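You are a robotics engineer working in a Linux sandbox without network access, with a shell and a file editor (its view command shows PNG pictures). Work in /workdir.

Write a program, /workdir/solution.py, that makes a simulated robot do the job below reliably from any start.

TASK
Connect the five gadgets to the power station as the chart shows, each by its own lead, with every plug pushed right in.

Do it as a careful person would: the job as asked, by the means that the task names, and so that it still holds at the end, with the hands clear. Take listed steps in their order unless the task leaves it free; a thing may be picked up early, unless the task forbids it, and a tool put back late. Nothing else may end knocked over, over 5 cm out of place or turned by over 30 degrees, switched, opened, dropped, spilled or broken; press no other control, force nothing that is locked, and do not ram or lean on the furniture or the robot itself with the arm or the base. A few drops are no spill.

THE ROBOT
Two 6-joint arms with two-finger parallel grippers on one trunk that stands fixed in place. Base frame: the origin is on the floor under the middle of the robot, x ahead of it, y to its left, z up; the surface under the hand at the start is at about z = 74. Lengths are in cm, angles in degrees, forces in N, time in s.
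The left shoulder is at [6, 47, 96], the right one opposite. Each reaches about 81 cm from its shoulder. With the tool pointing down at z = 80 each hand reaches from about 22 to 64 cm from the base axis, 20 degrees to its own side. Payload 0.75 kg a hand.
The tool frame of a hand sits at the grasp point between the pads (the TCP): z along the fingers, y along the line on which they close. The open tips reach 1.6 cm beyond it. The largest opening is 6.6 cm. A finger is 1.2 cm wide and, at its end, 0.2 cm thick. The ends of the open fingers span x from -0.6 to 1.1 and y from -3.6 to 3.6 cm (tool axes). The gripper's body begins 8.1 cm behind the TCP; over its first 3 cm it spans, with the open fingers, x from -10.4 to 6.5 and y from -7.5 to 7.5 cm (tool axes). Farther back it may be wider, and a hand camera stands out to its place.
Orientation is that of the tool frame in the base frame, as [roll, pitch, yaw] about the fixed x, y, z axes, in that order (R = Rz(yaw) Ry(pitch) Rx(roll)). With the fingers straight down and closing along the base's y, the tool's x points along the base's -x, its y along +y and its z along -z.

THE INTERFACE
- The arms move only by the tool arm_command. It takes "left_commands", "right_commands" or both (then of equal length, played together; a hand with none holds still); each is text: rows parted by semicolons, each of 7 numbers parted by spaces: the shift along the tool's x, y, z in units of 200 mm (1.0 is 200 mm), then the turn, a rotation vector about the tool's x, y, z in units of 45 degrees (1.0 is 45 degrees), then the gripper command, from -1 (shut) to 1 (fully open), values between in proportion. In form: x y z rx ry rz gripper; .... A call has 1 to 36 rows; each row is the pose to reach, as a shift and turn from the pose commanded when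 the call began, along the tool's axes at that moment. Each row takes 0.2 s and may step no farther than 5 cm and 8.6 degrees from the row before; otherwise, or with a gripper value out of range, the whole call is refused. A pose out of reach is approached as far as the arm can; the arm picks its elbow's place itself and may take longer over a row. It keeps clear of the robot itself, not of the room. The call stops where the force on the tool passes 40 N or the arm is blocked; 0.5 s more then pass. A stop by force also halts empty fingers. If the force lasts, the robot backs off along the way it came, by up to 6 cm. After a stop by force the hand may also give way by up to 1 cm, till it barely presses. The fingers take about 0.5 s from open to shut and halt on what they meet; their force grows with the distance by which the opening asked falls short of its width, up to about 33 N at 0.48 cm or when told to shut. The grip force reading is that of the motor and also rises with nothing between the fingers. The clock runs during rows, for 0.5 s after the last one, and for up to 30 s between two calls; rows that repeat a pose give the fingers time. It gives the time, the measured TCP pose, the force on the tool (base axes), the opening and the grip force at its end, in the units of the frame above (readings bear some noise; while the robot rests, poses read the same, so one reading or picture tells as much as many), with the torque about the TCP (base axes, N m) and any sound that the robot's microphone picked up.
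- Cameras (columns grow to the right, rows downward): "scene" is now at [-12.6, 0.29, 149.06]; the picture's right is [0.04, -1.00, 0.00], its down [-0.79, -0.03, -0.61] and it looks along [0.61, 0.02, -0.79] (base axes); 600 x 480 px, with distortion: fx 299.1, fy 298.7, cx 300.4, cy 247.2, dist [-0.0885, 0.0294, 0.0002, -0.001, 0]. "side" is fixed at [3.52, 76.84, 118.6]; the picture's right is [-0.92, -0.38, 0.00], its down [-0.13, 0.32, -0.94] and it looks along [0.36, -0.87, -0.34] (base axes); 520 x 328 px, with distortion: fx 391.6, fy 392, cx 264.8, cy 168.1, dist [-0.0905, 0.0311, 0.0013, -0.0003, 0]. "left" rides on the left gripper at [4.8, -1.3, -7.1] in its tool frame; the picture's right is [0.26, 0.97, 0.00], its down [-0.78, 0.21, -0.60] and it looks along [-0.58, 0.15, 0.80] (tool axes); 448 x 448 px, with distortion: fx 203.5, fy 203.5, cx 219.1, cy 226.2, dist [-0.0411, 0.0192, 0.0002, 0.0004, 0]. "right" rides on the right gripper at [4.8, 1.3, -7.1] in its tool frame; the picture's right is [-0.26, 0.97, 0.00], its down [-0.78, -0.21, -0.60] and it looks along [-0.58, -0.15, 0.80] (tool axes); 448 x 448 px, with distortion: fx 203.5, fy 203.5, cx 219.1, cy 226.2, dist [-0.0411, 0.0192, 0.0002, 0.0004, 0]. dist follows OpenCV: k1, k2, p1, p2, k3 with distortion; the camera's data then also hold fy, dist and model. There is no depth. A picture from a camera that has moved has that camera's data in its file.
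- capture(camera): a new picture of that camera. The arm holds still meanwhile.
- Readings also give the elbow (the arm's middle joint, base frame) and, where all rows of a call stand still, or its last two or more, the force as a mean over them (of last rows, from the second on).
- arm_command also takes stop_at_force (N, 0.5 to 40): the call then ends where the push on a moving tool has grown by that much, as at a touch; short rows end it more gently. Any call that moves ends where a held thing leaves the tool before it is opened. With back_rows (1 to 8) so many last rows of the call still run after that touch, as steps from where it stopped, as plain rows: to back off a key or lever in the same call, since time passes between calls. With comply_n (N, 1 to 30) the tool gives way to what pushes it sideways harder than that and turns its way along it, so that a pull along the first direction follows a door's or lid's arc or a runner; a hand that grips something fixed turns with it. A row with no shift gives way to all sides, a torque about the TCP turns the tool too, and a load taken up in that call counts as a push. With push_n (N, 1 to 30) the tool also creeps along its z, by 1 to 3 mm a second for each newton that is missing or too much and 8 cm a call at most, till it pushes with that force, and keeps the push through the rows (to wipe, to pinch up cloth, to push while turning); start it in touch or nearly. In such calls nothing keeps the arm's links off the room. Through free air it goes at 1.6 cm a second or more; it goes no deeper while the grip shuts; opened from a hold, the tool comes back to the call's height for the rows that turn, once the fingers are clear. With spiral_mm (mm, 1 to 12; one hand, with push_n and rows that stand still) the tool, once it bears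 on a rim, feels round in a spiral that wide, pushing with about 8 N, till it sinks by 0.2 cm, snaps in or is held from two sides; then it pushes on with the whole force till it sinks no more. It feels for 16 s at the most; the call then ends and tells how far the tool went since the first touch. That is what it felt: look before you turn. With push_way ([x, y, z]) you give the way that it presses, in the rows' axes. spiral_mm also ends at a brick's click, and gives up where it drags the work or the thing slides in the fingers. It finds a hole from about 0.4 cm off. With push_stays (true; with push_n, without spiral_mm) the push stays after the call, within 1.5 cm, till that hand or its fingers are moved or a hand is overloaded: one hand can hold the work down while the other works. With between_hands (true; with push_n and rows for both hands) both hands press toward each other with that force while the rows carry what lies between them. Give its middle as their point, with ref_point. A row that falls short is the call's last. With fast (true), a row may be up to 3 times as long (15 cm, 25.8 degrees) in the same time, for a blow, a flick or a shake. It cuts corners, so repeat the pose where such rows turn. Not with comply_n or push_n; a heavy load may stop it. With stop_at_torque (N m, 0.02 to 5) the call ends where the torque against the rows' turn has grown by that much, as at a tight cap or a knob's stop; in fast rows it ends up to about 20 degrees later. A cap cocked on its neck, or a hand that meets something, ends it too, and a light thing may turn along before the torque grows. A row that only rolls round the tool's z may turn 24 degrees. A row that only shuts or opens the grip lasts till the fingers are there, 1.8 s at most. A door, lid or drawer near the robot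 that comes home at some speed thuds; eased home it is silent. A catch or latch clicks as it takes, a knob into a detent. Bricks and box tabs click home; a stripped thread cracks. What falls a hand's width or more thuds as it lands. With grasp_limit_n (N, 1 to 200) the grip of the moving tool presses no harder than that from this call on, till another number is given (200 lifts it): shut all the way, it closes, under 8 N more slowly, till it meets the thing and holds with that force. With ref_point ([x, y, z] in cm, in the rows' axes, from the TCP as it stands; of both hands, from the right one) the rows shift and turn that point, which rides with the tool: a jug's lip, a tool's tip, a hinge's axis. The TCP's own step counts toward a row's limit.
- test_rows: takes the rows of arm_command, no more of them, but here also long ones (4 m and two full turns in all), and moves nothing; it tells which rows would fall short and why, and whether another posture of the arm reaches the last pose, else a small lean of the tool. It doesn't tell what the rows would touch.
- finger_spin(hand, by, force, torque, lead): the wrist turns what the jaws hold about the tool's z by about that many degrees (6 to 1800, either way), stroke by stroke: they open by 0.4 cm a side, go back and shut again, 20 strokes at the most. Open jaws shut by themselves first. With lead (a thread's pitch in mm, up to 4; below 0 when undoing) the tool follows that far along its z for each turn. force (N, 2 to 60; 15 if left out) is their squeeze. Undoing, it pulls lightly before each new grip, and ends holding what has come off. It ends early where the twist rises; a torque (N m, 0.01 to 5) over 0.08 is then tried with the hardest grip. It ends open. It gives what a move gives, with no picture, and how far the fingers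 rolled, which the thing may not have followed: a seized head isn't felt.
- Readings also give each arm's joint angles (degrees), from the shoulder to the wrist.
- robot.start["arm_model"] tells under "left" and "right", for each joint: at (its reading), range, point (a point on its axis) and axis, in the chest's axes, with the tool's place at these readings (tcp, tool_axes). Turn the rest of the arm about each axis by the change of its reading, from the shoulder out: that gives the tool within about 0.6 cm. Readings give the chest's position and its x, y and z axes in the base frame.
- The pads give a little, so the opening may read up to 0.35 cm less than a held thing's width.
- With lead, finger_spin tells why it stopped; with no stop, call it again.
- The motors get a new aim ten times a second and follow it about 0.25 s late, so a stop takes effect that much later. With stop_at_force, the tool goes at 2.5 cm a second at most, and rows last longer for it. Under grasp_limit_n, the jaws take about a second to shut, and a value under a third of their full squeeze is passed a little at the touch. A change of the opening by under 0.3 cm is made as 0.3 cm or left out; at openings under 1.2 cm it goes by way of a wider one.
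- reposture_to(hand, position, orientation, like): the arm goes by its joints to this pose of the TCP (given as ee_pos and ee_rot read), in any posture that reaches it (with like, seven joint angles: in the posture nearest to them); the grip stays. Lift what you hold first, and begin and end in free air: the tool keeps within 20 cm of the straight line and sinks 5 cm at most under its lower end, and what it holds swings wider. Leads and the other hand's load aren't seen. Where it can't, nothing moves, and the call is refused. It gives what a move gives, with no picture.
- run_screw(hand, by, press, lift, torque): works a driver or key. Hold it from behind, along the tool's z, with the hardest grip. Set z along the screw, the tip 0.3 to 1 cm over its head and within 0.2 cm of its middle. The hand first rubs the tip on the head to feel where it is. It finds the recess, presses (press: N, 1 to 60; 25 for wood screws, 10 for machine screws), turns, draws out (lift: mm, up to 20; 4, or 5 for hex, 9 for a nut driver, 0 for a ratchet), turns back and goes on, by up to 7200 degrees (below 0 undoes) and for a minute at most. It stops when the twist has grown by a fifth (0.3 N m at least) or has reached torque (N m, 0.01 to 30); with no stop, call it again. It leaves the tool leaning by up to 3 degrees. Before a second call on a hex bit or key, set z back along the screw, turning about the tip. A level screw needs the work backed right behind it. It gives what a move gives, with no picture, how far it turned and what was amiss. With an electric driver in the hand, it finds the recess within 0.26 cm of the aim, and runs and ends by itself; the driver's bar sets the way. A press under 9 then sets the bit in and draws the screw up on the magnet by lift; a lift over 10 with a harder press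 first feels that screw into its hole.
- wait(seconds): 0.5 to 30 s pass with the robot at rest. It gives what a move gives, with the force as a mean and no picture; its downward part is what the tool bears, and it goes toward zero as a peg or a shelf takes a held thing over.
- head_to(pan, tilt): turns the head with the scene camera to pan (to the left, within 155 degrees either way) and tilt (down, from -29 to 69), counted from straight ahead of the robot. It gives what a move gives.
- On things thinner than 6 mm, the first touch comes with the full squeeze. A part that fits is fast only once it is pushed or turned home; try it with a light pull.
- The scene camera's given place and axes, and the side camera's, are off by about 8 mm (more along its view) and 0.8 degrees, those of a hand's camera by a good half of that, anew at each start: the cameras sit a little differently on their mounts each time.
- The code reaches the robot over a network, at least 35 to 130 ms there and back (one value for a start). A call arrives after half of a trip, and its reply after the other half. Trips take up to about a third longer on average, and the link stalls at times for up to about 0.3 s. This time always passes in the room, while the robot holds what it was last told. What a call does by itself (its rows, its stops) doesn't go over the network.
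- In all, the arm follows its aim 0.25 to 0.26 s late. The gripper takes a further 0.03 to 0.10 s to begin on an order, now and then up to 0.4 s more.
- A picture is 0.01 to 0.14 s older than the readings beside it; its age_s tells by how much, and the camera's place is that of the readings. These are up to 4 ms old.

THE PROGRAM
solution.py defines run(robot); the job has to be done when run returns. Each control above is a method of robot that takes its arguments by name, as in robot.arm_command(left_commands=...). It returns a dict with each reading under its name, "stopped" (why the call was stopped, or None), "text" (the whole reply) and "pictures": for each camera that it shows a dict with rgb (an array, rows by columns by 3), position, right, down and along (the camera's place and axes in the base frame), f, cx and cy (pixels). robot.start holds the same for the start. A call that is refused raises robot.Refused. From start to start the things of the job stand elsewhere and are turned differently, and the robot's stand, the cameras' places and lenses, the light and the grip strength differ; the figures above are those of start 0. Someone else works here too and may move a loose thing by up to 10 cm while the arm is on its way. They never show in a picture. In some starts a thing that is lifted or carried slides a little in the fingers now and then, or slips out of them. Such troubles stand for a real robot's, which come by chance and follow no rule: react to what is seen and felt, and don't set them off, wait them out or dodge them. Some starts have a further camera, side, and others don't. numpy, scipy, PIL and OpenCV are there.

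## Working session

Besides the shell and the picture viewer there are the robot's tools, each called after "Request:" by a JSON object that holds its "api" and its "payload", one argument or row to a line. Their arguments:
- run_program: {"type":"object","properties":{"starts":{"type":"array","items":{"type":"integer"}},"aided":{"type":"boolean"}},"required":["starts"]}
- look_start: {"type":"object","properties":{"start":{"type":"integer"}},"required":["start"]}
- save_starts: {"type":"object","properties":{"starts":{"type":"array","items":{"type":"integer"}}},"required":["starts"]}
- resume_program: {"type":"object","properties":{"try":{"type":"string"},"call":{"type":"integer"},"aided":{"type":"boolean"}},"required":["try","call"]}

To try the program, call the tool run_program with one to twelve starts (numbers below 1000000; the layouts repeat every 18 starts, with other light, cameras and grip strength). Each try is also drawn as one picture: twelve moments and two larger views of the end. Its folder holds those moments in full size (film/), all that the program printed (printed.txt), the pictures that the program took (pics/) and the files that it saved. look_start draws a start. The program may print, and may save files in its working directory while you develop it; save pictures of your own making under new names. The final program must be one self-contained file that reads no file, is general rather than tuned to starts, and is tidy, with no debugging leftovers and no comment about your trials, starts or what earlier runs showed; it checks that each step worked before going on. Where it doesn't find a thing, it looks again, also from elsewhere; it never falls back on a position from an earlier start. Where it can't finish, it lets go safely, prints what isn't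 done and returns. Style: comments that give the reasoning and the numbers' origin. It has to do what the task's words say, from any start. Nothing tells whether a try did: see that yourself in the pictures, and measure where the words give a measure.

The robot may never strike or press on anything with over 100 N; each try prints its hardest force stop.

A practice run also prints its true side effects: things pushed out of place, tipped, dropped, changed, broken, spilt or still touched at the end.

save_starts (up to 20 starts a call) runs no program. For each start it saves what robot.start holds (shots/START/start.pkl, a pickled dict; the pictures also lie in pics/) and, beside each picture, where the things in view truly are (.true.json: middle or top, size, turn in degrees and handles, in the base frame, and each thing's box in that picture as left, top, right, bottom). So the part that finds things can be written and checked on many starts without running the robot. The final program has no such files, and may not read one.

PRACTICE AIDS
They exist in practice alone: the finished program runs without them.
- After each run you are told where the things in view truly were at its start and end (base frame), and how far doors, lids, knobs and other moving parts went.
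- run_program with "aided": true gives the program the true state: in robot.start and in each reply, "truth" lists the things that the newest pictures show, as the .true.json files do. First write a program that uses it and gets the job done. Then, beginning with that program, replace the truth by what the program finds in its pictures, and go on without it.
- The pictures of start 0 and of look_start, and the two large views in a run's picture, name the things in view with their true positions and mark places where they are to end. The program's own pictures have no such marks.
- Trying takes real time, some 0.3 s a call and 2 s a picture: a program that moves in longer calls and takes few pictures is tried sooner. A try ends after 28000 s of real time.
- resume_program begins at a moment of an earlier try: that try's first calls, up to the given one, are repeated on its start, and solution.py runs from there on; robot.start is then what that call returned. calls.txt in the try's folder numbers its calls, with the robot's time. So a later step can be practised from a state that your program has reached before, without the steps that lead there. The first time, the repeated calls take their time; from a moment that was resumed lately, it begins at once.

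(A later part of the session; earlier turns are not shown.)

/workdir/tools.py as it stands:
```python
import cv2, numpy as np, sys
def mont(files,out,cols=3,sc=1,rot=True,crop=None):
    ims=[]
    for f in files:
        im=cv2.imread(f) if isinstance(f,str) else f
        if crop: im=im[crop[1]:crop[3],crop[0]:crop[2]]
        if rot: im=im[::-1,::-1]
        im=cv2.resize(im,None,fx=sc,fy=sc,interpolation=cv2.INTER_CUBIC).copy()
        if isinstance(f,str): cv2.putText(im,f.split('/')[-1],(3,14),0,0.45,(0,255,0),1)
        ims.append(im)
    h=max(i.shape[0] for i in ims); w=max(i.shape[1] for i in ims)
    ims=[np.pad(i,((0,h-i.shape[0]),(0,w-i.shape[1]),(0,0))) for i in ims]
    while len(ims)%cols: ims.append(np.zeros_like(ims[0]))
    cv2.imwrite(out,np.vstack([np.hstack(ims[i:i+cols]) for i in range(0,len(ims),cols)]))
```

```bash
cd /workdir; cat src/f_plug.py src/f2_chart.py src/g_job.py src/h_find.py
```

```text
# Points along a plug and the first of its cord, which other cords have to keep off.
SPINE = np.array([-2.4, -1.2, 0, 1.2, 2.2])
EASY_SPAN = 34              # ends of a cord that lie farther apart than this pull at each other
LOOP_MARGIN = 2.5           # by how much a cord's true course may differ from cord_course
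FINGER_PLAY = 0.6           # between an open finger and a plug: four times the arm's scatter


class Plug:
    def __init__(self, colour, housing, port=3):
        self.colour, self.kind, self.housing, self.port = colour, housing.kind, housing, port
        self.name = f'{colour} {"wide" if self.kind == "wide" else "small"} plug'
        (self.width, self.height, _), self.nose, self.held_gap = PLUGS[self.kind]
        self.tip = (BODY_LENGTH / 2 + self.nose[0]) * X
        self.finger_room = (0.9, self.width / 2 + FINGER_PLAY + 0.4)    # half length and width
        self.pose = None        # where it was last seen
        self.state = 'loose'    # or 'home'
        self.checked = False    # seen to be home since the last plug was moved
        self.mate = None        # the lead's other end
        self.setbacks = self.carried = self.set_aside = self.dragged = self.tipped = 0

    @property
    def socket(self):
        return self.housing.pose @ at(*self.housing.mouth(self.port))

    @property
    def home(self):
        return self.socket @ at(-BODY_LENGTH / 2, 0, 0)

    @property
    def place(self):
        """Its pose for planning, whether or not it has been found."""
        return self.home if self.pose is None else self.pose

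    def edges(self, with_nose=True):
        return lambda eye: plug_edges(self.kind, self.colour, eye, with_nose)

    def socket_edges(self, eye):
        """Its housing's edges in its socket's frame."""
        mouth = self.housing.mouth(self.port)
        return placed(self.housing.edges(eye + mouth), at(*-mouth))

    def hide_in(self, view, place, margin=2):
        """Masks the plug at that place, with the first of its cord."""
        relative = inv(view.camera) @ place
        for middle, size in ((0 * X, (BODY_LENGTH, self.width, self.height)),
                             (self.tip - self.nose[0] / 2 * X, self.nose[:3]),
                             (-2 * X, (1.6, 0.6, 0.6))):
            corners = apply(relative, box_corners(middle, size))
            if corners[:, 2].min() > 1:
                view.hide(corners, margin)


def tail(place):
    return apply(place, -(BODY_LENGTH / 2 + SLEEVE_LENGTH) * X)[:2]


def cord_course(a, b):
    """Roughly where a cord comes to lie between plugs at poses a and b.

    It is stiff enough to spread into a parabola that bulges towards the robot.
    """
    a, b = tail(a), tail(b)
    t = np.linspace(0, 1, 60)[:, None]
    for depth in np.arange(20, 0, -0.5):
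        course = a + (b - a) * t - 4 * depth * t * (1 - t) * (1, 0)
        if np.linalg.norm(np.diff(course, axis=0), axis=1).sum() < CORD_LENGTH:
            break
    return course


def outside(course, points):
    """How far points lie outside the loop that a cord forms with the housings; inside is < 0."""
    loop = np.vstack([(20, course[0, 1]), course, (20, course[-1, 1])]).astype(np.float32)
    return -np.array([cv2.pointPolygonTest(loop, tuple(map(float, p[:2])), True) for p in points])


def loop(plug):
    """The course of the plug's cord once both its ends are in."""
    return cord_course(plug.home, plug.mate.home)


def under(course, plug, loose):
    """The loose plugs of other leads that the plug's cord would cover or come close to on that
    course. One that has been set aside already is not moved again for a near thing."""
    return [p for p in loose if p.colour != plug.colour
            and outside(course, [p.pose[:2, 3]])[0] < LOOP_MARGIN - 1.3 * p.set_aside]


def shut_in(plug, loose):
    """Those under the plug's loop that belong outside it."""
    return [p for p in under(loop(plug), plug, loose) if outside(loop(plug), [tail(p.home)])[0] > 0]


def lead_order(waiting):
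    """A plug of each lead, in the order in which to finish the leads.

    A plug that is carried out of another lead's loop hooks that cord and pulls it out of its
    socket. So a loop's place is cleared first, and the lead goes first that needs the least of it.
    """
    order, lying_about = [], waiting
    while waiting:
        first = min(waiting, key=lambda p: (len(shut_in(p, lying_about)), p.mate.state == 'loose',
                                            -p.carried))
        cleared = under(loop(first), first, lying_about)
        waiting = [p for p in waiting if p.colour != first.colour]
        lying_about = [p for p in lying_about if p in waiting and p not in cleared]
        order.append(first)
    return order


def side_of(plug):
    """1 if it lies to the left of its mate, else -1."""
    return np.sign(plug.pose[1, 3] - plug.mate.place[1, 3])


def lead_on(plug):
    """How far its socket is on its own side of its mate; below 0 the ends have to change sides."""
    return (plug.socket[1, 3] - plug.mate.place[1, 3]) * side_of(plug)


def span(plug):
    return norm(tail(plug.home) - tail(plug.mate.place))


def cords_near(colours, plug):
    """Points at which cords show within 6 cm of a lying plug, in that plug's frame."""
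    view, per_cm = colours.view, 5
    hidden = view.hidden.copy()
    plug.hide_in(view, plug.pose, 4)
    others, cells = colours.from_above(colours.all_but(plug.colour), plug.pose[:2, 3], 6, per_cm)
    own, _ = colours.from_above(colours.of(plug.colour), plug.pose[:2, 3], 6, per_cm)
    view.hidden = hidden
    local = apply(inv(level(plug.pose)), cells)[..., :2]
    own *= np.abs(local[..., 1]) > -0.6 - 0.6 * local[..., 0]    # not the cord that leaves it
    marks = np.maximum(others, own) > 0.5
    # The plug's own shadow can pass for black, but only in specks under 2 cm long.
    _, labels, boxes, _ = cv2.connectedComponentsWithStats(cv2.dilate(np.uint8(marks), None))
    return local[marks & (np.hypot(boxes[:, 2] - 2, boxes[:, 3] - 2) > 2 * per_cm)[labels]]


def clearance(cords, middle, half):
    """How far the cords keep outside a rectangle in the plug's frame; below 0 they enter it."""
    return np.max(np.abs(cords - middle) - half, axis=1).min(initial=2.0)


def level(place, height=0.0):
    return pose(about(Z, heading(place)), (*place[:2, 3], height))


# ----------------------------------------------------------------- the chart

# The card leans back by 30 degrees behind the board. In its frame x points into it, y left
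# and z up along it from its foot. Each row, from port 1 down, holds a dark box with the
# port's number, a bar in the lead's colour and a box in the gadget's colour.
CARD_SIZE = (41.4, 31.2)
ROWS = 26.2 - 3.3 * np.arange(5)
PORT_BOX, BAR, GADGET_BOX = (19.6, 12.5), (11.0, -0.8), (-2.2, -19.3)       # from y, to y
BAR_BELOW = 0.75
# Log R, G, B of the inks less those of the paper, as the head's camera sees them.
LEAD_INKS = {'red': (-.33, -.75, -.75), 'yellow': (-.1, -.2, -.58), 'black': (-.9, -.9, -.9),
             'white': (0, 0, 0), 'purple': (-.48, -.6, -.32)}
GADGET_INKS = {'fan': (-.5, -.22, -.36), 'speaker': (-.86, -.56, -.21), 'battery': (-.48, -.45, -.39),
               'night light': (-.07, -.3, -.2), 'clock': (-.06, -.37, -.78)}


def chart_edges(eye):
    width, height = CARD_SIZE
    edges = [line((0, s * width / 2, 12), (0, s * width / 2, height - 1), -s * Y, LIGHT, 10)
             for s in (1, -1)]
    edges.append(line((0, 1 - width / 2, height), (0, width / 2 - 1, height), -Z, LIGHT, 20))
    for z, (left, right) in itertools.product(ROWS, (PORT_BOX, GADGET_BOX)):
        edges.append(rectangle(np.array([0, (left + right) / 2, z]), (left - right) / 2 * Y,
                               1.3 * Z, -LIGHT, 3))
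    return np.vstack(edges)


def read_chart(view):
    """The lead and the gadget of ports 1 to 5, or None if the picture leaves any doubt."""
    card = view.search(chart_edges, pose(about(Y, 30), (24, 0, -BOARD_THICKNESS)),
                       spread((3, 7, 0.3), (0.3, 1, 6)), 40000, 12, (4, 3, 2, 2))
    if card.share < 0.5:
        return None

    def colour(span, z):
        points = np.linspace((0, span[0], z), (0, span[1], z), 40)
        return np.median(sample(view.log, view.pixels(apply(card.pose, points))), 0)

    def names(inks, span, offsets):
        paper = colour(span, ROWS[-1] - 6)
        seen = [np.mean([colour(span, z + dz) for dz in offsets], 0) - paper for z in ROWS]
        ranked = []
        for order in itertools.permutations(inks):
            miss = np.array([inks[name] for name in order]) - seen
            # Blur and shadows change the brightness far more than the hue.
            ranked.append((norm(miss - 0.7 * miss.mean(1, keepdims=True)), order))
        (best, order), (second, _) = sorted(ranked)[:2]
        return order if best < 0.8 * second else None

    leads, gadgets = names(LEAD_INKS, BAR, [-BAR_BELOW]), names(GADGET_INKS, GADGET_BOX, (0.8, -0.8))
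    return list(zip(leads, gadgets)) if leads and gadgets else None

# ------------------------------------------------------------------- the job

HEAD_POSES = ((0, 50), (-12, 42), (12, 46))     # pan and tilt; the others are for a second look
MOST_STEPS, MOST_SETBACKS = 60, 8               # an untroubled job takes about 17 steps
GRIP_BEHIND = 0.25          # fingertips behind the body's middle leave its front in view


class Grasp:
    """A way to take a plug: the arm, its tilt, and whether it comes from the nose's end."""

    def __init__(self, arm, tilt, backwards=False):
        self.arm, self.tilt, self.backwards = arm, tilt, backwards

    def pose(self, place, height=0.0, along=-GRIP_BEHIND):
        """The tool's pose with its fingertips on either side of a plug at place, and so high."""
        axes = hand_axes(self.tilt, heading(place) + 180 * self.backwards)
        x, y, _ = apply(level(place), along * X) - axes @ FINGERTIP
        return pose(axes, (x, y, height - np.min(TOES @ axes[2])))


def footing(place, height=0.0):
    """The fingertips' x, y, z and yaw at a plug that lies at place."""
    return np.array([*place[:2, 3], height, heading(place)])


def turned_back(footings, backwards):
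    yaw = (footings[..., 3:] + 180 * backwards + 180) % 360 - 180
    return np.concatenate([footings[..., :3], yaw], -1)


class Job:
    def __init__(self, robot):
        self.robot, self.kit = robot, Kit()
        self.board = None       # the board's pose in the base frame
        self.drift = spread(0, 0)       # how far it may have slid since it was last seen
        self.head_error = None
        self.arms = [Arm(self, 'left'), Arm(self, 'right')]
        self.plugs = []
        self.room = None        # see room_map
        self.snaps = self.pops = 0      # a plug snaps as it goes home, and pops as it leaves

    def other(self, arm):
        return self.arms[arm is self.arms[0]]

    def call(self, control, **arguments):
        reply = getattr(self.robot, control)(**arguments)
        heard = ' '.join(row for row in reply['text'].splitlines() if row.startswith('heard'))
        self.snaps += heard.count('snap')
        self.pops += heard.count('pop')
        return reply

    def picture(self, camera):
        return View(self.call('capture', camera=camera)['pictures'][camera])

    def note(self, *a, **k): pass  #D

    # -- finding the board and calibrating the arms on it

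    def overview(self, head_poses=HEAD_POSES):
        """A picture from the head, with its camera placed by the board's edges."""
        for arm in self.arms:
            arm.park()
        height = TABLE_Z + BOARD_THICKNESS
        for pan, tilt in head_poses:
            self.call('head_to', pan=pan, tilt=tilt)
            view = self.picture('scene')
            found = None
            if self.board is not None:
                found = view.search(self.kit.edges, self.head_error @ self.board,
                                    spread(0.5, 0.4), 500, 1, (4, 3, 2))
            if found is None or found.share < 0.5:
                # The board may lie anywhere between the hands' reaches of 22 and 64 cm.
                found = view.search(self.kit.edges, at(41, 0, height),
                                    spread((7, 8, 0.6), (0.7, 0.7, 6)), 40000, 6)
            self.note('overview', found.agreeing, found.visible)
            if found.share > 0.4:
                break
        else:
            raise Setback('the board with the station is not to be seen')
        view.camera = inv(found.pose) @ view.given
        seen = level(found.pose if self.board is None else inv(self.head_error) @ found.pose, height)
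        if self.board is None:
            self.board, self.head_error = seen, found.pose @ inv(seen)
        elif norm(step_to(self.board, seen) * (1, 1, 0, 0, 0, 30)) > 0.7:
            self.note('board moved', step_to(self.board, seen))
            self.board, self.drift = seen, spread((0.3, 0.3, 0), (0, 0, 0.5))
        for housing in self.kit.housings:
            self.follow(view, housing)
        return view

    def follow(self, view, housing):
        """Finds a housing anew if it has left its place, as it does when its lead is pulled."""
        there = view.fit(housing.edges, housing.pose, spread((0.15, 0.15, 0.05), 0.3))
        self.note('housing', housing.name, there.agreeing, there.visible)
        if there.share < 0.75:
            found = view.search(housing.edges, housing.pose, spread((3, 1.5, 0.05), (0.3, 0.3, 8)))
            if found.share > max(there.share + 0.2, 0.6):
                housing.pose = level(found.pose)
                self.note('housing moved', housing.name, housing.pose[:2, 3], heading(housing.pose))

    def measure_camera(self, view, shift, degrees, far_off=True):
        """Finds a hand camera's pose from the board; the errors turn about the wrist."""
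        cov = spread(shift, degrees, lever=-apply(view.tool, WRIST))
        found = (view.search if far_off else view.fit)(self.kit.edges, np.eye(4), cov)
        view.measured = inv(found.pose) @ view.camera
        return found

    def calibrate(self, arm):
        """The readings are 2 to 6 degrees off, and a socket allows 0.1 cm; the camera, which
        sees both the fingers and the housings, closes that gap."""
        self.other(arm).park()
        for x, y in ((-9, 22), (-4, 16), (-12, 28)):
            arm.move(pose(hand_axes(0), (x, y * arm.sign, 11)), opening=FULL_OPENING, pace=4)
            pair = [arm.look()]
            arm.set_opening(4.3)
            if arm.fit_mount(pair + [arm.look()]):
                break
        else:
            raise Setback(f'the {arm.side} camera does not show its fingers clearly')
        views, good = [], []
        # x, y, z, tilt and yaw: high up at first, then spread over where the hand will work.
        for x, y, z, tilt, yaw in ((-5, 22, 14, 12, 0), (-4, 10, 11, 22, -8), (-2, 3, 7, 30, 0),
                                   (-8, 14, 7, 25, 25), (2, 19, 5.5, 15, 0), (1, 29, 6, 20, -12),
                                   (-6, 26, 9, 28, -30), (-1, 9, 6, 16, 0)):
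            target = pose(hand_axes(tilt, yaw * arm.sign), (x, y * arm.sign, z))
            arm.move(arm.within_reach(target), opening=FULL_OPENING)
            view = arm.look()
            views.append(view)
            found = self.measure_camera(view, *((0.4, 1.2) if len(good) > 1 else (0.8, 3.0)))
            if found.share > 0.4 and found.agreeing > 50:
                good.append(view)
                arm.fit_errors(good)
        good = []
        for view in views:      # once more, now that the guesses are close
            arm.place_view(view)
            if self.measure_camera(view, 0.2, 0.6, far_off=False).share > 0.4:
                good.append(view)
        if len(good) < 4 or np.sum(arm.fit_errors(good) < 5) < 4:
            raise Setback(f'the {arm.side} arm could not be calibrated')
        for view in good:
            arm.place_view(view)
            view.camera = view.measured
        return good

    def look(self, arm):
        """A hand picture, used first to follow the board, which creeps under hard pushes."""
        view = arm.look()
        self.hide_plugged(view)
        self.drift = self.drift + spread((0.02, 0.02, 0), (0, 0, 0.02))
        cov = self.drift + spread(0.06, 0.25, lever=-view.camera[:3, 3])
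        if self.drift[0, 0] > 0.15 ** 2:
            found = view.search(self.kit.edges, np.eye(4), cov, 1000, 2, (5, 3, 2))
        else:
            found = view.fit(self.kit.edges, np.eye(4), cov)
        self.note('board', found.agreeing, found.visible, step_to(np.eye(4), found.pose) * (1, 1, 1, 57, 57, 57))
        if found.agreeing > 40 and found.share > 0.35:
            gain = self.drift @ np.linalg.inv(cov)
            step = gain @ step_to(np.eye(4), found.pose)
            self.board = self.board @ moved(np.eye(4), step * (1, 1, 0, 0, 0, 1))
            self.drift = self.drift - gain @ (cov - found.cov) @ gain.T
        arm.place_view(view)
        return view

    def hide_plugged(self, view):
        for plug in self.plugs:
            if plug.state != 'loose':
                plug.hide_in(view, plug.home, 3)


    # -- finding plugs

    def survey(self):
        """Rough places of the loose plugs from the head. Returns all likely ones by colour."""
        view = self.overview()
        to_camera = inv(view.camera)
        trunk = box_corners(np.array([TRUNK_SHADOW - 10, 0, self.board[2, 3]]), (20, 100, 0))
        view.hide(apply(to_camera @ inv(self.board), trunk), 0)
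        for arm in self.arms:
            view.hide(apply(to_camera @ arm.tool(), np.vstack([PALM, box_corners(Z, (2, 8, 2))])), 4)
        self.room = room_map(view, self.kit)
        self.hide_plugged(view)
        colours, places = Colours(view, self.kit), {}
        for colour in LEADS:
            loose = [p for p in self.plugs if p.colour == colour and p.state == 'loose']
            if not loose:
                continue
            patches = spot_plugs(colours, colour, [p.kind for p in loose], (-5, 0), 45)
            places[colour] = [p[0].pose[:2, 3] for p in patches if p[0].score > 0.35]
            for plug, sighting in match(loose, patches, 0.45, 0.3):
                if plug.pose is None or norm((sighting.pose - plug.pose)[:2, 3]) > 1.5:
                    plug.pose = sighting.pose
        self.note('survey', view=view)
        return places

    def look_at(self, place):
        """Holds the fingertips of the arm that reaches best 7 cm over a place, and looks."""
        over = at(min(place[0], 2), place[1], 0)

        def trouble(choice):
            arm, target = choice
            return max(norm(arm.to_shoulder(apply(target, WRIST))), LONGEST_REACH - 3) + arm.parked / 2

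        arm, target = min(((arm, Grasp(arm, tilt).pose(over, 7, 0)) for tilt in (15, 25)
                           for arm in self.arms), key=trouble)
        self.travel(arm, arm.within_reach(target), opening=FULL_OPENING)
        return self.look(arm)

    def spot(self, view, plug, middle, half):
        """Looks for the plug around middle, noting its mate too if that shows."""
        self.hide_plugged(view)
        colours = Colours(view, self.kit)
        ends = [p for p in (plug, plug.mate) if p.state == 'loose']
        patches = spot_plugs(colours, plug.colour, [p.kind for p in ends], middle, half)
        for patch in patches: self.note('patch', [(s.kind, round(float(s.score), 2)) for s in patch], patch[0].pose[:3, 3], heading(patch[0].pose))  #D
        # A plug in the open scores 0.8 or more; one that cords hide in part scores less.
        found = dict(match(ends, patches, max(0.6 - 0.07 * plug.setbacks, 0.45), 0.15))
        for end, sighting in found.items():
            if end is plug or sighting.score > 0.7:
                end.pose = sighting.pose
        self.note('spot', view=view, plug=plug)
        return colours if plug in found else None

    def find(self, plug):
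        """Looks where the plug was, then where the head sees its colour, then everywhere."""
        def places():
            if plug.pose is not None:
                yield plug.pose[:2, 3]
            yield from self.survey()[plug.colour]
            yield from itertools.product((0, -11), (30, 15, 0, -15, -30))

        looked = []
        for place in places():
            while all(norm(np.subtract(place, p)) > 3 for p in looked):
                looked.append(place)
                if self.spot(self.look_at(place), plug, place, 10):
                    if norm(plug.pose[:2, 3] - place) <= 3:
                        return
                    place = plug.pose[:2, 3]    # from aside, a raised cord can pass for a plug
        plug.pose = None
        raise Setback(f'the {plug.name} is not to be seen')
```

```bash
cd /workdir; cat src/i_grip.py src/j_insert.py src/k_plan.py
```

```text
    # -- taking and leaving a plug

    def travel(self, arm, target, **how):
        """Up, across and down, keeping short of the housings."""
        self.other(arm).park()
        way = [arm.raised(T) for T in ([target] if arm.parked else [arm.tool(), target])]
        if len(way) == 2 and abs(way[0][1, 3] - way[1][1, 3]) > 4:
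            way[1:1] = [at(min(2 - T[0, 3], 0), 0, 0) @ T for T in way]
        yaws = [np.degrees(np.arctan2(-T[0, 1], T[1, 1])) for T in (arm.tool(), target)]
        if abs(yaws[0] - yaws[1]) > 150:        # the last joint must turn by way of its middle
            middle = len(way) // 2
            way.insert(middle, arm.within_reach(pose(hand_axes(0, np.mean(yaws)), way[middle][:3, 3])))
        arm.move(*way, target, **how)

    def hover(self, grasp, plug):
        """Looks at the plug from just above it. Returns the cords that lie near it."""
        before = plug.pose
        self.travel(grasp.arm, grasp.pose(plug.pose, 4.5), opening=FULL_OPENING)
        colours = self.spot(self.look(grasp.arm), plug, plug.pose[:2, 3], 3)
        if not colours or abs(heading(inv(level(before)) @ level(plug.pose))) > 25:
            raise Setback(f'the {plug.name} no longer lies as it did')
        return cords_near(colours, plug)

    def straddle(self, grasp, plug, along=-GRIP_BEHIND):
        """Lowers the open fingers round the plug, to 0.2 cm over the board."""
        arm = grasp.arm
        arm.move(grasp.pose(plug.pose, 3, along), opening=plug.width + 2 * FINGER_PLAY)
        arm.nudge(grasp.pose(plug.pose, 2, along))
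        view = arm.look()
        found = view.fit(plug.edges(), plug.pose, lying_spread(plug.pose, 0.15, 3))
        self.note('low', found.agreeing, found.visible, step_to(plug.pose, found.pose) * (1, 1, 1, 57, 57, 57), view=view, plug=plug)
        if found.share < 0.25:
            raise Setback(f'the {plug.name} no longer lies as it did')
        plug.pose = found.pose
        for height in (1.3, 0.7, 0.2, 0.2, 0.1):
            arm.nudge(grasp.pose(plug.pose, height, along))
            if arm.toe_height() < 0.33:
                break

    def grip(self, grasp, plug):
        """Takes the plug by its sides, level and with its underside even with the fingertips.

        A picture can tell neither its pitch nor its height well enough, and its cord may
        hold it tilted. So it is first held lightly, and pressed flat as the fingers slide down.
        """
        arm = grasp.arm
        self.straddle(grasp, plug)
        above = arm.toe_height()  #D
        arm.set_opening(0, grasp_limit_n=3)
        bulky = arm.gap > plug.width + 0.15
        light = arm.gap  #D
        floor = arm.touch_down()
        arm.set_opening(0, grasp_limit_n=200)
        self.note('grip', above, floor, arm.toe_height(), light, arm.gap)
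        tool = arm.tool()
        middle = apply(tool, apply(inv(tool), plug.pose[:3, 3]) * (1, 0, 1))
        across = -tool[:3, 1] if grasp.backwards else tool[:3, 1]
        ahead = unit(np.cross(across, Z))
        lies = pose(np.c_[ahead, across, np.cross(ahead, across)],
                    (*middle[:2], floor + plug.height / 2))
        # The pads read 0.1 cm less than they hold.
        if plug.kind != 'barrel' and abs(arm.gap + 0.1 - plug.height) < 0.1:
            self.tip_over(grasp, plug)
            raise Setback(f'the {plug.name} stood on its edge')
        # A cord that is pinched with the plug shows far more in the light grip than in the hard.
        if not -0.08 < arm.gap - plug.held_gap < (0.035 if bulky else 0.08):
            raise Setback(f'the fingers closed to {arm.gap:.2f} cm on the {plug.name}')
        arm.plug, arm.held = plug, inv(tool) @ lies

    def tip_over(self, grasp, plug):
        """Lets go of a plug with the hand rolled by 40 degrees; it topples from 32 on.

        This is done well short of the housings, and the other way if its cord turns it back.
        """
        arm, place = grasp.arm, level(plug.pose)
        place[0, 3] = min(place[0, 3], -5)
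        lean = np.sign(place[:3, 1] @ arm.to_shoulder(place[:3, 3])) * (-1) ** plug.tipped
        plug.tipped += 1
        upright = Grasp(arm, min(grasp.tilt, 15), grasp.backwards).pose(place)
        axes = about(place[:3, 0], -40 * lean) @ upright[:3, :3]
        target = arm.within_reach(pose(axes, place[:3, 3] + 1.5 * Z - axes @ FINGERTIP))
        self.travel(arm, at(0, 0, 2) @ target, pace=2)
        arm.reach(target)
        arm.set_opening(2.4)
        arm.shift(by(*-5 * axes[:, 2]), pace=1)

    def drag(self, grasp, plug, cords):
        """Draws a plug 3.5 cm away from the cords at it, by its freest part, be that the sleeve."""
        arm, start = grasp.arm, level(plug.pose)

        def gain(shift):
            target = grasp.pose(start @ at(*shift), 0.6)
            reachable = norm(arm.to_shoulder(apply(target, WRIST))) < LONGEST_REACH + 1
            return 10 * (reachable and self.kit.clear_of(target, 4)) + np.mean(
                [clearance(cords, share * shift[:2], (1.8, plug.width / 2)) for share in (.3, .6, 1)])

        shift = max((about(Z, a) @ (3.5 * X) for a in range(0, 360, 20)), key=gain)
        along = max((-2, -0.8, 0.5), key=lambda x: clearance(cords, (x, 0), plug.finger_room))
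        self.note('drag', plug.name, along, shift)
        self.straddle(grasp, plug, along)
        arm.set_opening(0, grasp_limit_n=12)
        arm.shift(by(*start[:3, :3] @ shift + 0.4 * Z), pace=1)
        arm.set_opening(plug.width + 2 * FINGER_PLAY, grasp_limit_n=200)
        plug.pose = start @ at(*shift) @ inv(start) @ plug.pose

    def pick(self, grasp, plug):
        """A cord that got between the fingers would be carried off and pulled from its socket."""
        cords = self.hover(grasp, plug)
        free = clearance(cords, (-GRIP_BEHIND, 0), plug.finger_room)
        self.note('cords', plug.name, free)
        if free < 0 and plug.dragged < 3:
            plug.dragged += 1
            self.drag(grasp, plug, cords)
            raise Setback(f'a cord lay against the {plug.name}')
        self.grip(grasp, plug)
        grasp.arm.shift(by(0, 0, 3), pace=1.5)

    def see_held(self, arm, view, along, with_nose=True):
        """Refines the held plug's place along the fingers, and makes sure it has not slid."""
        plug = arm.plug
        if abs(arm.gap - plug.held_gap) > 0.15:
            raise Setback(f'the {plug.name} slipped in the fingers')
        guess = view.tool @ arm.held
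        arm.hide_fingers(view, [-arm.sign])     # the other finger is behind the plug
        rear = box_corners(np.array([-1.9, 0, -0.2]), (1.4, plug.width, plug.height - 0.4))
        view.hide(apply(inv(view.camera) @ guess, rear), 4, 0)
        model, axes = plug.edges(with_nose), guess[:3, :3]
        found = view.fit(model, guess, spread((along, 0.03, 0.01), (0.3, 0.3, 0.6), axes=axes))
        arm.held = inv(view.tool) @ found.pose
        # Left free, the fit of a plug that sits well wanders by few pixels or gains few edges.
        free = view.search(model, found.pose, spread((0.4, 0.03, 0.3), (0.5, 8, 0.6), axes=axes),
                           2000, 3, (4, 3, 2))
        ends = [view.pixels(apply(f.pose, [plug.tip, -plug.tip])) for f in (found, free)]
        self.note('held', found.agreeing, free.agreeing, found.visible, np.abs(ends[0] - ends[1]).max(), step_to(guess, found.pose) * (1, 1, 1, 57, 57, 57), view=view, plug=plug, held=arm.held)
        if np.abs(ends[0] - ends[1]).max() > 7 and free.agreeing >= found.agreeing + 12:
            arm.held = inv(view.tool) @ free.pose
            # Taking it anew is surer than trusting the picture for how it now sits.
            if plug.setbacks < 3:
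                raise Setback(f'the {plug.name} slid in the fingers')

    def put_down(self, arm, place):
        def tool_for(height):
            return level(place, height + arm.plug.height / 2) @ inv(arm.held)

        self.travel(arm, tool_for(2.5), pace=2)
        for height in (1, 0.15):
            arm.nudge(tool_for(height))
        self.release(arm)

    def release(self, arm):
        plug = arm.plug
        plug.pose = arm.tool() @ arm.held
        arm.plug = arm.held = None
        arm.set_opening(plug.width + 1.3)
        arm.shift(by(-0.5, 0, 5), pace=2)

    # -- plugging in

    def see_socket(self, view, plug, socket, cov, far_off=False):
        """Improves a socket's pose and its covariance by a hand's picture."""
        self.hide_plugged(view)
        cov = cov + spread((0.025, 0.025, 0.005), 0.15, lever=socket[:3, 3] - view.camera[:3, 3])
        found = (view.search if far_off else view.fit)(plug.socket_edges, socket, cov)
        self.note('socket', found.agreeing, found.visible, step_to(plug.socket, found.pose) * (1, 1, 1, 57, 57, 57), np.sqrt(np.diag(found.cov)[:3]), view=view, plug=plug, socket=found.pose)
        return found if found.share > 0.3 else Fit(socket, cov, 0, found.visible)

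    def visit_socket(self, grasp, plug):
        """Holds the open hand over the socket and finds it. Returns the picture too."""
        over = grasp.pose(plug.socket, plug.socket[2, 3] + 3, -3)
        self.travel(grasp.arm, over, opening=FULL_OPENING)
        view = self.look(grasp.arm)
        for shift, yaw in ((0.22, 1), (1.5, 6)):
            cov = self.drift + spread((shift, shift, 0.22), (0.3, 0.3, yaw))
            found = self.see_socket(view, plug, plug.socket, cov, far_off=True)
            if found.share > 0.45:
                break
        if not found.agreeing:
            raise Setback(f'the {plug.housing.name} is not where it was')
        if norm(step_to(plug.socket, found.pose) * (1, 1, 0, 0, 0, 20)) > 0.6:
            plug.housing.pose = level(found.pose @ inv(plug.socket) @ plug.housing.pose)
            self.note('housing moved', plug.housing.name, plug.housing.pose[:2, 3], heading(plug.housing.pose))
        return view, found.pose

    def feel_socket(self, grasp, plug):
        """The socket's pose, with its height taken from touching the board in front of it.

        Looking down at 45 degrees, the camera can hardly tell lower from farther.
        """
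        arm, (_, socket) = grasp.arm, self.visit_socket(grasp, plug)
        spots = [level(socket) @ at(x, y, 0) for y in (0, 1, -1, 2.5, -2.5) for x in (-2.5, -4, -6)]
        spot = spots[np.argmax(np.minimum(self.room(np.array(spots)[:, :2, 3]), 1.6))]
        arm.move(grasp.pose(spot, 5, 0), grasp.pose(spot, 2.5, 0), opening=1.3)
        for height in (1.3, 0.5):
            arm.nudge(grasp.pose(spot, height, 0))
        height = arm.touch_down() + plug.socket[2, 3]
        self.note('floor', spot[:2, 3] - socket[:2, 3], height - plug.socket[2, 3], height - socket[2, 3])
        arm.shift(by(0, 0, 5), pace=2)
        # If the two disagree by a cord's thickness, the fingers were on a cord.
        return level(socket, height if height < socket[2, 3] + 0.35 else socket[2, 3])

    @staticmethod
    def facing(arm, socket, short, up=0.0):
        """The tool's pose with the plug's tip so far short of a socket and above its axis."""
        return level(socket, socket[2, 3] + up) @ at(-short - arm.plug.tip[0], 0, 0) @ inv(arm.held)

    def approach(self, arm, socket):
        """Brings the plug up to the socket, looking at both. Returns the socket's pose."""
        plug, height = arm.plug, socket[2, 3]
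        self.see_held(arm, arm.look(), 0.2)
        self.travel(arm, self.facing(arm, socket, 6.5, 3), pace=2)
        arm.move(self.facing(arm, socket, 5.5, 1.2))
        cov, fits = spread((0.15, 0.15, 0.03), (0.3, 0.3, 0.7)), []
        for short in (4.2, 2.8, 1.6):
            arm.reach(self.facing(arm, socket, short), 0.2)
            view = arm.look()
            plug.hide_in(view, view.tool @ arm.held)
            fits.append(self.see_socket(view, plug, socket, cov))
            socket, cov = fits[-1].pose, fits[-1].cov
            self.see_held(arm, view, 0.02, short > 3)
            if len(fits) > 1 and all(f.visible > 15 and not f.agreeing for f in fits[-2:]):
                raise Setback(f'the {plug.housing.name} is not where it was')
        return level(socket, height)

    def line_up(self, arm, socket):
        """Brings the plug's tip to the socket's mouth, always moving forward, so that no joint
        has slack to take up when the push begins."""
        for _ in range(3):
            arm.reach(self.facing(arm, socket, 1.2), 0.12)
            for short in (0.9, 0.65, 0.4, 0.15):
                # Steps that go only part of the way sideways average out the motors' scatter.
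                arm.nudge(self.facing(arm, socket, short), np.array([1, .7, .7, .7, .7, .7]))
            if np.all(np.abs(step_to(arm.tool(), self.facing(arm, socket, 0))[1:3]) < 0.1):
                break

    def push(self, arm, socket):
        """Feeds the nose in gently, then presses it home. Returns how far it got."""
        plug, snaps, way = arm.plug, self.snaps, socket[:3, 0]

        def tip():
            return apply(inv(socket) @ arm.tool() @ arm.held, plug.tip)

        def lead(force):
            return arm.give(arm.held[:3, 3], force * way)

        def follow(command, gone):
            back_in_line = step_to(arm.tool(), self.facing(arm, socket, -tip()[0]))
            return arm.stepped(command, by(*gone * way) + 0.5 * back_in_line)

        depth = tip()[0] + 0.15
        arm.shift(by(*0.25 * way))
        pressing, steady = 0, arm.command
        for force in (2, 4, 6) + (8,) * 12:
            gone, depth = tip()[0] - depth, tip()[0]
            self.note('push', pressing, tip(), step_to(arm.tool(), self.facing(arm, socket, 0))[3:] * 57)
            if (force == pressing and gone < 0.2) or norm(tip()[1:]) > 0.4 or self.snaps > snaps:
                break
            steady = arm.stepped(follow(steady, max(gone, 0)), lead(force - pressing))
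            pressing = force
            arm.send([steady], rest=3)
        first = depth
        self.drift = self.drift + spread((0.2, 0.1, 0), (0, 0, 0.2))
        for force in (15, 18, 21, 24, 27, 30, 33):
            missed = force > 18 and depth < min(first + 0.06, 0.3)
            if self.snaps > snaps or missed or norm(tip()[1:]) > 0.4 or depth > first + 1.6:
                break
            peak = arm.stepped(steady, lead(force - pressing))
            if not arm.send([peak] * 3 + [steady], pace=4.9, rest=1) and self.snaps == snaps:
                self.note('stop', force, tip())
                if tip()[0] < first - 0.3:      # after the force stop, the robot has backed off
                    return 'missed'
                arm.send([steady], pace=0.7)
            gone, depth = tip()[0] - depth, tip()[0]
            self.note('push', force, tip(), step_to(arm.tool(), self.facing(arm, socket, 0))[3:] * 57)
            steady = follow(steady, gone)
        arm.send([arm.stepped(steady, -lead(pressing))], rest=2)
        result = 'home' if self.snaps > snaps else 'missed' if missed or depth < 0.3 else 'stuck'
        self.note('result', plug.name, result, view=arm.look(), plug=plug, held=arm.held)
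        return result

    def insert(self, arm, socket):
        plug = arm.plug
        socket = self.approach(arm, socket)
        # A nose that is a little low rides up into the socket; one that is high wedges.
        for aside, up in ((0, -0.06), (0, 0.08), (0, -0.2), (0.14, -0.06), (-0.14, -0.06)):
            aim = socket @ at(0, aside, up)
            self.line_up(arm, aim)
            self.note('aim', plug.name, aside, up, socket[:3, 3], arm.gap, view=(v := arm.look()), plug=plug, held=arm.held)
            result = self.push(arm, aim)
            if result == 'stuck':       # in a slack grip, the socket sets the plug straight
                arm.set_opening(0, grasp_limit_n=1)
                arm.set_opening(0, grasp_limit_n=200)
                result = self.push(arm, aim)
            if result == 'home':
                plug.state = 'home'
                return self.release(arm)
            for _ in range(3):
                arm.shift(by(*-0.55 * socket[:3, 0]))
            if result == 'stuck':
                break
        raise Setback(f'the {plug.name} did not go into its socket')

    def inspect(self, plug):
        """Looks at a plug that should be in, and pushes it back if it has worked out a little."""
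        grasp = self.easiest([self.strain_inserting(arm, plug) for arm in self.arms])
        arm, (view, socket) = grasp.arm, self.visit_socket(grasp, plug)
        arm.place_view(view)
        home = socket @ at(-BODY_LENGTH / 2, 0, 0)
        found = view.search(plug.edges(False), home, spread((0.4, 0.03, 0.02), 1, axes=home[:3, :3]),
                            500, 3, (4, 3, 2))
        out = -(inv(home) @ found.pose)[0, 3]
        plug.pose = found.pose
        self.note('inspect', plug.name, found.agreeing, found.visible, out, view=view, plug=plug, socket=socket)
        # Over a third of the edges agree where there is a plug, under a fifth where there is none.
        if found.share < (0.3 if self.pops else 0.23):
            plug.state, plug.pose = 'loose', None
        elif out > 0.35:
            underside = found.pose[2, 3] - plug.height / 2
            arm.move(grasp.pose(found.pose, underside + 2.5), opening=plug.width + 1)
            for over in (1.3, 0):
                arm.reach(grasp.pose(found.pose, underside + over), 0.1)
            arm.set_opening(0)
            arm.plug, arm.held = plug, inv(arm.tool()) @ found.pose
            if self.push(arm, socket) != 'home':
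                plug.state = 'loose'
                arm.shift(by(*-2 * socket[:3, 0]), pace=0.5)
                raise Setback(f'the {plug.name} did not go back into its socket')
            self.release(arm)

    # -- choosing arms, places and the order

    def strain_at(self, arm, plug, backwards=False):
        """The arm's strain at the lying plug with each of TILTS."""
        clear = [self.kit.clear_of(Grasp(arm, tilt, backwards).pose(plug.pose), 3) for tilt in TILTS]
        return np.where(clear, arm.strain(turned_back(footing(plug.pose), backwards)), np.inf)

    def strain_inserting(self, arm, plug):
        """The same at its socket. Under 12 degrees, the hand's body would near the housings."""
        height = plug.home[2, 3] - plug.height / 2
        return np.where(TILTS < 12, np.inf, arm.strain(footing(plug.home, height)))

    def easiest(self, strains):
        side, tilt = np.unravel_index(np.argmin(strains), np.shape(strains))
        return Grasp(self.arms[side], TILTS[tilt])

    def carry(self, plug, wished_y=None, loops=()):
        """Lays the plug on a free place: the nearest outside the loops if any are given, else
        one near wished_y from which an arm can take it to its socket."""
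        places = np.array(list(itertools.product(np.arange(-15, 3.1), np.arange(-32, 32.1, 0.5),
                                                 [0], range(-75, 76, 15))), float)
        ahead = np.c_[np.cos(np.radians(places[:, 3])), np.sin(np.radians(places[:, 3]))]
        spines = places[:, None, :2] + SPINE[:, None] * ahead[:, None]
        room = self.room(spines).min(1)
        for course in loops:
            noses, index = np.unique(np.round(2 * spines[:, -1]) / 2, axis=0, return_inverse=True)
            room = np.minimum(room, outside(course, noses)[index.ravel()] - LOOP_MARGIN)
        way = np.linalg.norm(places[:, :2] - plug.pose[:2, 3], axis=1)
        away = spines[:, 0] - tail(plug.mate.place)
        cost = np.maximum(3 - room, 0) ** 2 + np.maximum(6 - room, 0) / 3       # crowding
        cost += np.abs(places[:, 3]) / 40 + way / (5 if loops else 40)
        cost += np.maximum(np.linalg.norm(away, axis=1) - EASY_SPAN + 4, 0)
        # A cord whose ends change sides curls, and then rolls and swings a plug that is let go.
        cost += 3 * ramp(away[:, 1] * side_of(plug), 4, 0)
        if wished_y is not None:
            cost += np.abs(places[:, 1] - wished_y) / 5
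        if not loops:
            # Even without a curl, a plug swings some 40 degrees away from its mate.
            swung = places + np.outer(np.sign(away[:, 1]), (0, 0, 0, 40))
            taking = [(np.maximum(arm.strain(places, 1.0), arm.strain(swung))
                       + self.strain_inserting(arm, plug)).min(1) for arm in self.arms]
            cost += np.minimum(np.min(taking, 0), 30)
        ways = list(itertools.product(self.arms, (False, True)))
        total = cost[:, None] + [(arm.strain(turned_back(places, back)) + self.strain_at(arm, plug, back)) / 2
                                 + 2 * back for arm, back in ways]
        way, k, tilt = np.unravel_index(np.argmin(total), total.shape)
        if not np.isfinite(total[way, k, tilt]):
            raise Setback(f'the {plug.name} is out of reach')
        (arm, backwards), (x, y, _, yaw) = ways[way], places[k]
        self.note('carry', plug.name, arm.side, TILTS[tilt], places[k], 'room', room[k], 'cost', total[way, k, tilt], 'back' * backwards)
        self.pick(Grasp(arm, TILTS[tilt], backwards), plug)
        self.put_down(arm, pose(about(Z, yaw), (x, y, 0)))
        plug.set_aside += bool(loops)

    def connect(self, plug):
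        """Plugs it in, or lays it where the arm that reaches its socket better can take it."""
        inserting = np.array([self.strain_inserting(arm, plug) for arm in self.arms])
        total = inserting + [self.strain_at(arm, plug) for arm in self.arms]
        if total.min() > inserting.min() + 2.5 + 1.5 * plug.carried:
            plug.carried += 1
            return self.carry(plug)
        grasp = self.easiest(total)
        self.note('direct', plug.name, grasp.arm.side, grasp.tilt, total.min())
        socket = self.feel_socket(grasp, plug)
        self.pick(grasp, plug)
        self.insert(grasp.arm, socket)

    def next_step(self, waiting):
        """Chooses a plug and what to do with it."""
        order = lead_order(waiting)
        first = order[0]
        for plug in (shut_in(first, waiting) + under(loop(first), first, waiting))[:1]:
            if (lead_on(plug) > 0 and span(plug) < EASY_SPAN
                    and not under(cord_course(plug.home, plug.mate.place), plug, waiting)):
                return plug, self.connect
            earlier = order[:[p.colour for p in order].index(plug.colour)]
            return plug, lambda p: self.carry(p, loops=[loop(q) for q in earlier])
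        ends = [p for p in (first, first.mate) if p in waiting]
        plug = min(ends, key=lambda p: (0, span(p)) if lead_on(p) > 0 else (1, lead_on(p)))
        if len(ends) == 2 and span(plug) > EASY_SPAN:     # it would drag its mate along
            beyond = plug.mate.socket[1, 3] + 6 * np.sign(plug.socket[1, 3] - plug.mate.socket[1, 3])
            return plug, lambda p: self.carry(p, beyond)
        return plug, self.connect

    def let_go(self, arm):
        """After a setback: lays back what the arm still holds, and takes the hand away."""
        if arm.plug and abs(arm.gap - arm.plug.held_gap) < 0.5:
            with contextlib.suppress(Setback):
                self.put_down(arm, arm.plug.pose)
        arm.plug = arm.held = None
        if arm.opening == 0:
            arm.set_opening(3, grasp_limit_n=200)
        arm.park()

    def prepare(self):
        for pan, tilt in HEAD_POSES:
            view = self.overview([(pan, tilt), *HEAD_POSES])
            chart = read_chart(view)
            self.note('chart', chart and ' '.join(a[0] + b[0] for a, b in chart), view=view)
            if chart:
                break
        else:
            raise Setback('the chart could not be read')
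        for arm in self.arms:
            self.calibrate(arm)
        for port, (colour, name) in enumerate(chart, 1):
            gadget = next(g for g in self.kit.gadgets if g.name == name)
            ends = Plug(colour, self.kit.station, port), Plug(colour, gadget)
            ends[0].mate, ends[1].mate = ends[::-1]
            self.plugs += ends

    def work(self):
        """Goes on step by step, each from a fresh look, until every plug is seen to be in."""
        for _ in range(MOST_STEPS):
            self.checkpoint()  #D
            plug = None
            try:
                if not self.plugs:
                    self.prepare()
                waiting = [p for p in self.plugs if p.state == 'loose' and p.setbacks < MOST_SETBACKS]
                unchecked = [p for p in self.plugs if p.state == 'home' and not p.checked]
                if not waiting and not unchecked:
                    return
                self.survey()
                if self.pops or not waiting:
                    for plug in unchecked:
                        self.inspect(plug)
                        plug.checked = True
                    self.pops = 0
                    continue
                for plug in waiting:
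                    if plug.pose is None:
                        self.find(plug)
                for other in self.plugs:
                    other.checked = False
                found = []      # a close look may show that the head took one end for the other
                while (step := self.next_step(waiting))[0] not in found:
                    plug = step[0]
                    self.find(plug)
                    found.append(plug)
                plug, action = step
                action(plug)
            except (Setback, self.robot.Refused) as setback:
                print(f'Setback: {setback}.')
                self.note('Setback', setback)
                if plug:
                    plug.setbacks += 1
                for arm in self.arms:
                    self.let_go(arm)
```

```bash
cd /workdir; cat hooks/rec.py; cat lab.py; cat py; cat tmp/mkres.py; cat tmp/tp.py; cat tmp/sh.py; nproc
```

```text
# ---- development hooks
import pickle, time
np.set_printoptions(precision=2,suppress=True,linewidth=170)
class Rec:
    def __init__(s,robot): s.r=robot; s.start=robot.start; s.truth={}; s.fresh={}; s.n=0; s.t=0; s.Refused=robot.Refused; s.take(robot.start)
    def take(s,o):
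        if 'truth' in o: s.fresh={t['name']:t for t in o['truth']}; s.truth.update(s.fresh)
        s.t=o.get('time',s.t)
    def __getattr__(s,k):
        f=getattr(s.r,k)
        def g(**kw):
            o=f(**kw); s.n+=1
            if k=='capture': s.take(o)
            s.t=o.get('time',s.t)
            if o.get('stopped'): print(f'[{s.n}] STOP',o['stopped'][:400],file=LOGF)
            for l in o['text'].split('\n'):
                if 'heard' in l or 'out of reach' in l: print(f'[{s.n}]',l[:170],file=LOGF)
                if 'heard' in l and 'snap' not in l: print(f'  [{s.n}]',l[:100])
            return o
        return g
VIEWS=[];SEQ=[]
def truth_board(job):
    if 'charging board' not in job.robot.truth: return job.board
    b=job.robot.truth['charging board']; return pose(about(Z,(b['yaw']+180)%180-90),(*b['centre'][:2],74.9))
def truth_in_board(job,name,fresh=True):
    t=(job.robot.fresh if fresh else job.robot.truth).get(name)
    if t is None: return None
    T=inv(truth_board(job))@pose(about(Z,t['yaw']+90),t['centre']); return T,t
def keep(job,view,tag,**kw):
    d=dict(view.__dict__); d.pop('log',None); d['hidden']=np.packbits(d['hidden'])
    VIEWS.append(dict(tag=tag,n=job.robot.n,view=d,truth=dict(job.robot.fresh),tboard=truth_board(job) if job.robot.truth else None,**kw))
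def dump(job):
    pickle.dump((VIEWS,[(a.errors,a.mount) for a in job.arms]),open('views.pkl','wb'))
LOGF=open('log.txt','w')
def note(self,*a,view=None,plug=None,**kw):
    a=[np.round(x,2) if isinstance(x,(float,np.floating)) else x for x in a]
    if view is not None:
        arm=[x for x in self.arms if not x.parked]
        keep(self,view,a[0],plug=plug and plug.name,kind=plug and plug.kind,mount=arm[0].mount if arm else None,side=arm[0].side if arm else None,board=self.board,ppose=plug and plug.pose,seated=[(p.colour,p.kind,p.housing.name,p.port) for p in self.plugs if p.state!='loose'],**kw)
        r=plug and self.robot.truth and truth_in_board(self,plug.name)
        if r and a[0] in('spot','low') and plug.pose is not None: a+=['err',(plug.pose-r[0])[:3,3],round((heading(plug.pose)-heading(r[0])+90)%180-90),r[1]['tilt'],r[1]['foot_top_z']]
        if r and 'held' in kw: T=view.tool@kw['held']; a+=['err',(T-r[0])[:3,3],round(np.degrees(np.arccos(T[2,0]))-r[1]['tilt'],1)]
        if a[0]=='survey':
            a+=[' | '.join(f"{p.name[:2]}{p.kind[0]} {p.pose[0,3]:.0f},{p.pose[1,3]:.0f} {heading(p.pose):.0f}" for p in self.plugs if p.state=='loose' and p.pose is not None)]
            if self.robot.truth: a+=['B',truth_board(self)[:2,3],round(heading(truth_board(self)))]
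    print(f'[{self.robot.n}]',*a,file=LOGF,flush=True)
    if a[0] in ('board moved','housing moved','drag') or (a[0]=='result' and a[2]!='home'): print(f'[{self.robot.n}]',*a[:3])
    if a[0] in('direct','carry'): SEQ.append(a[1][0]+a[1].split()[1][0]+('' if a[0]=='direct' else '~'))
Job.note=note

CK={}
def state(job):
    g=lambda o,ks:{k:getattr(o,k) for k in ks}
    return dict(job=g(job,('board','drift','head_error','snaps','pops')),arms=[g(a,('errors','mount','given_mount','command','opening','parked','model','chest','shoulder','held'))|{'plug':a.plug and a.plug.name} for a in job.arms],
      housings=[h.pose for h in job.kit.housings],plugs=[{k:v for k,v in p.__dict__.items() if k not in('housing','mate')}|{'housing':p.housing.name} for p in job.plugs])
def checkpoint(job,**kw):
    CK[job.robot.n]=pickle.dumps(state(job)|kw); pickle.dump(CK,open('ck.pkl','wb')); print(f'[{job.robot.n}] CK',kw,file=LOGF,flush=True)
def restore(robot):
    st=pickle.loads(RESUME[1]); robot.start['arm_model']={s:a['model'] for s,a in zip(('left','right'),st['arms'])}
    o=robot.wait(seconds=0.5)
    for k in o:
        if k!='pictures': robot.start[k]=o[k]
    fake=dict(right=(1,0,0),down=(0,1,0),along=(0,0,1),position=(0,0,0)); robot.start['pictures']=dict(left=fake,right=fake)
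    job=Job(Rec(robot)); job.robot.n=RESUME[0]+1; job.__dict__.update(st['job']); H={h.name:h for h in job.kit.housings}
    for h,p in zip(job.kit.housings,st['housings']): h.pose=p
    for d in st['plugs']:
        p=Plug(d['colour'],H[d['housing']],d['port']); p.__dict__.update({k:v for k,v in d.items() if k!='housing'}); job.plugs.append(p)
    for p in job.plugs: p.mate=[q for q in job.plugs if q.colour==p.colour and q is not p][0]
    for a,d in zip(job.arms,st['arms']):
        a.__dict__.update(d); a.plug=([p for p in job.plugs if p.name==d['plug']] or [None])[0]
    return job,st
Job.checkpoint=checkpoint
RESUME=None
import sys; sys.path.insert(0,'/workdir')
import importlib, sol
from sol import *
import pickle, glob, time
from tools import mont
np.set_printoptions(precision=2,suppress=True,linewidth=170)
def load(run):
    V,cal=pickle.load(open(glob.glob(f'/workdir/runs/{run}/views.pkl')[0],'rb'))
    for e in V: e['run']=run
    return V
def view(e):
    v=View.__new__(View); v.__dict__.update(e['view']); h,w=v.rgb.shape[:2]
    v.hidden=np.unpackbits(v.hidden)[:h*w].reshape(h,w).copy()
    v.log=np.log(cv2.GaussianBlur(v.rgb.astype(np.float32),(0,0),0.7)+20); return v
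def crop(v,c,r=50,sc=4,pts=None,gamma=0.7,label=None,pts2=None):
    c=np.round(c).astype(int); im=np.pad(v.rgb,((300,300),(300,300),(0,0)))[c[1]+300-r:c[1]+300+r,c[0]+300-r:c[0]+300+r]
    im=cv2.resize((255*(im[:,:,::-1]/255.)**gamma).astype(np.uint8),None,fx=sc,fy=sc,interpolation=cv2.INTER_CUBIC)
    for P,col in ((pts,(0,255,0)),(pts2,(255,255,0))):
        if P is not None:
            for p in P: cv2.circle(im,tuple(np.round((p-c+r+.5)*sc-.5).astype(int)),1,col,-1)
    im=im[::-1,::-1].copy()
    if label: cv2.putText(im,label,(3,14),0,0.45,(0,255,0),1)
    return im
HOME=[('yellow','wide',29.9),('yellow','flat',24.1),('black','wide',16.4),('black','barrel',10.6),('purple','wide',2.9),('purple','flat',-2.9),('red','wide',-10.6),('red','barrel',-16.4),('white','wide',-24.1),('white','flat',-29.9)]
def top(e,per=6,x0=-21,x1=17,y=40,label=None):
    v=view(e); xs=np.arange(x1,x0,-1/per); ys=np.arange(y,-y,-1/per)
    P=np.stack(np.meshgrid(xs,ys,[0.3],indexing='ij'),-1)[:,:,0]; uv=v.pixels(P)
    im=sample(v.rgb,uv)[...,::-1]*((apply(inv(v.camera),P)[...,2]>2)[...,None]); im=(255*(im/255.)**0.85).astype(np.uint8).copy()
    cv2.putText(im,label or str(e['n']),(3,14),0,0.45,(0,0,0),2); return im
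def tops(run,out='tmp/b.png',cols=3,sel=slice(None),per=6):
    mont([top(e,per) for e in load(run) if e['tag']=='survey'][sel],out,cols,1,rot=False)
#!/bin/sh
PYTHONPATH=$PYTHONPATH:/workdir exec python3 "$@"
# usage: mkres.py RUN CALL hook...   builds solution.py that resumes from a checkpoint
import sys,pickle,glob,subprocess
run,n=sys.argv[1],int(sys.argv[2])
ck=pickle.load(open(glob.glob(f'/workdir/runs/{run}*/ck.pkl')[0],'rb'))
subprocess.run(['python3','/workdir/build.py']+sys.argv[3:])
open('/workdir/solution.py','a').write(f'\nRESUME=({n},{ck[n]!r})\n')
from lab import *
tops(sys.argv[1],cols=4,per=4,out=sys.argv[2] if len(sys.argv)>2 else 'tmp/b.png')
# show kept views between two call numbers, cropped round the plug
from lab import *
run,a,b=sys.argv[1],int(sys.argv[2]),int(sys.argv[3]); r=int(sys.argv[4]) if len(sys.argv)>4 else 80
tags=sys.argv[5].split(',') if len(sys.argv)>5 else None
ims=[]
for e in load(run):
    if a<=e['n']<=b and e['tag'] not in('survey','chart') and (not tags or e['tag'] in tags):
        v=view(e); T=v.tool@e['held'] if 'held' in e else e['ppose']
        if T is None: T=v.tool@at(0,0,6)
        pts=v.pixels(apply(T,plug_edges(e['kind'],e['plug'].split()[0],apply(inv(T),v.camera[:3,3]))[:,:3]))
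        c=np.clip(v.pixels(T[:3,3]),-50,500)
        ims.append(crop(v,c,r,320/(2*r),pts,label=f"{e['n']} {e['tag']}"))
mont(ims[:16],'tmp/b.png',4,1,rot=False)
2
```

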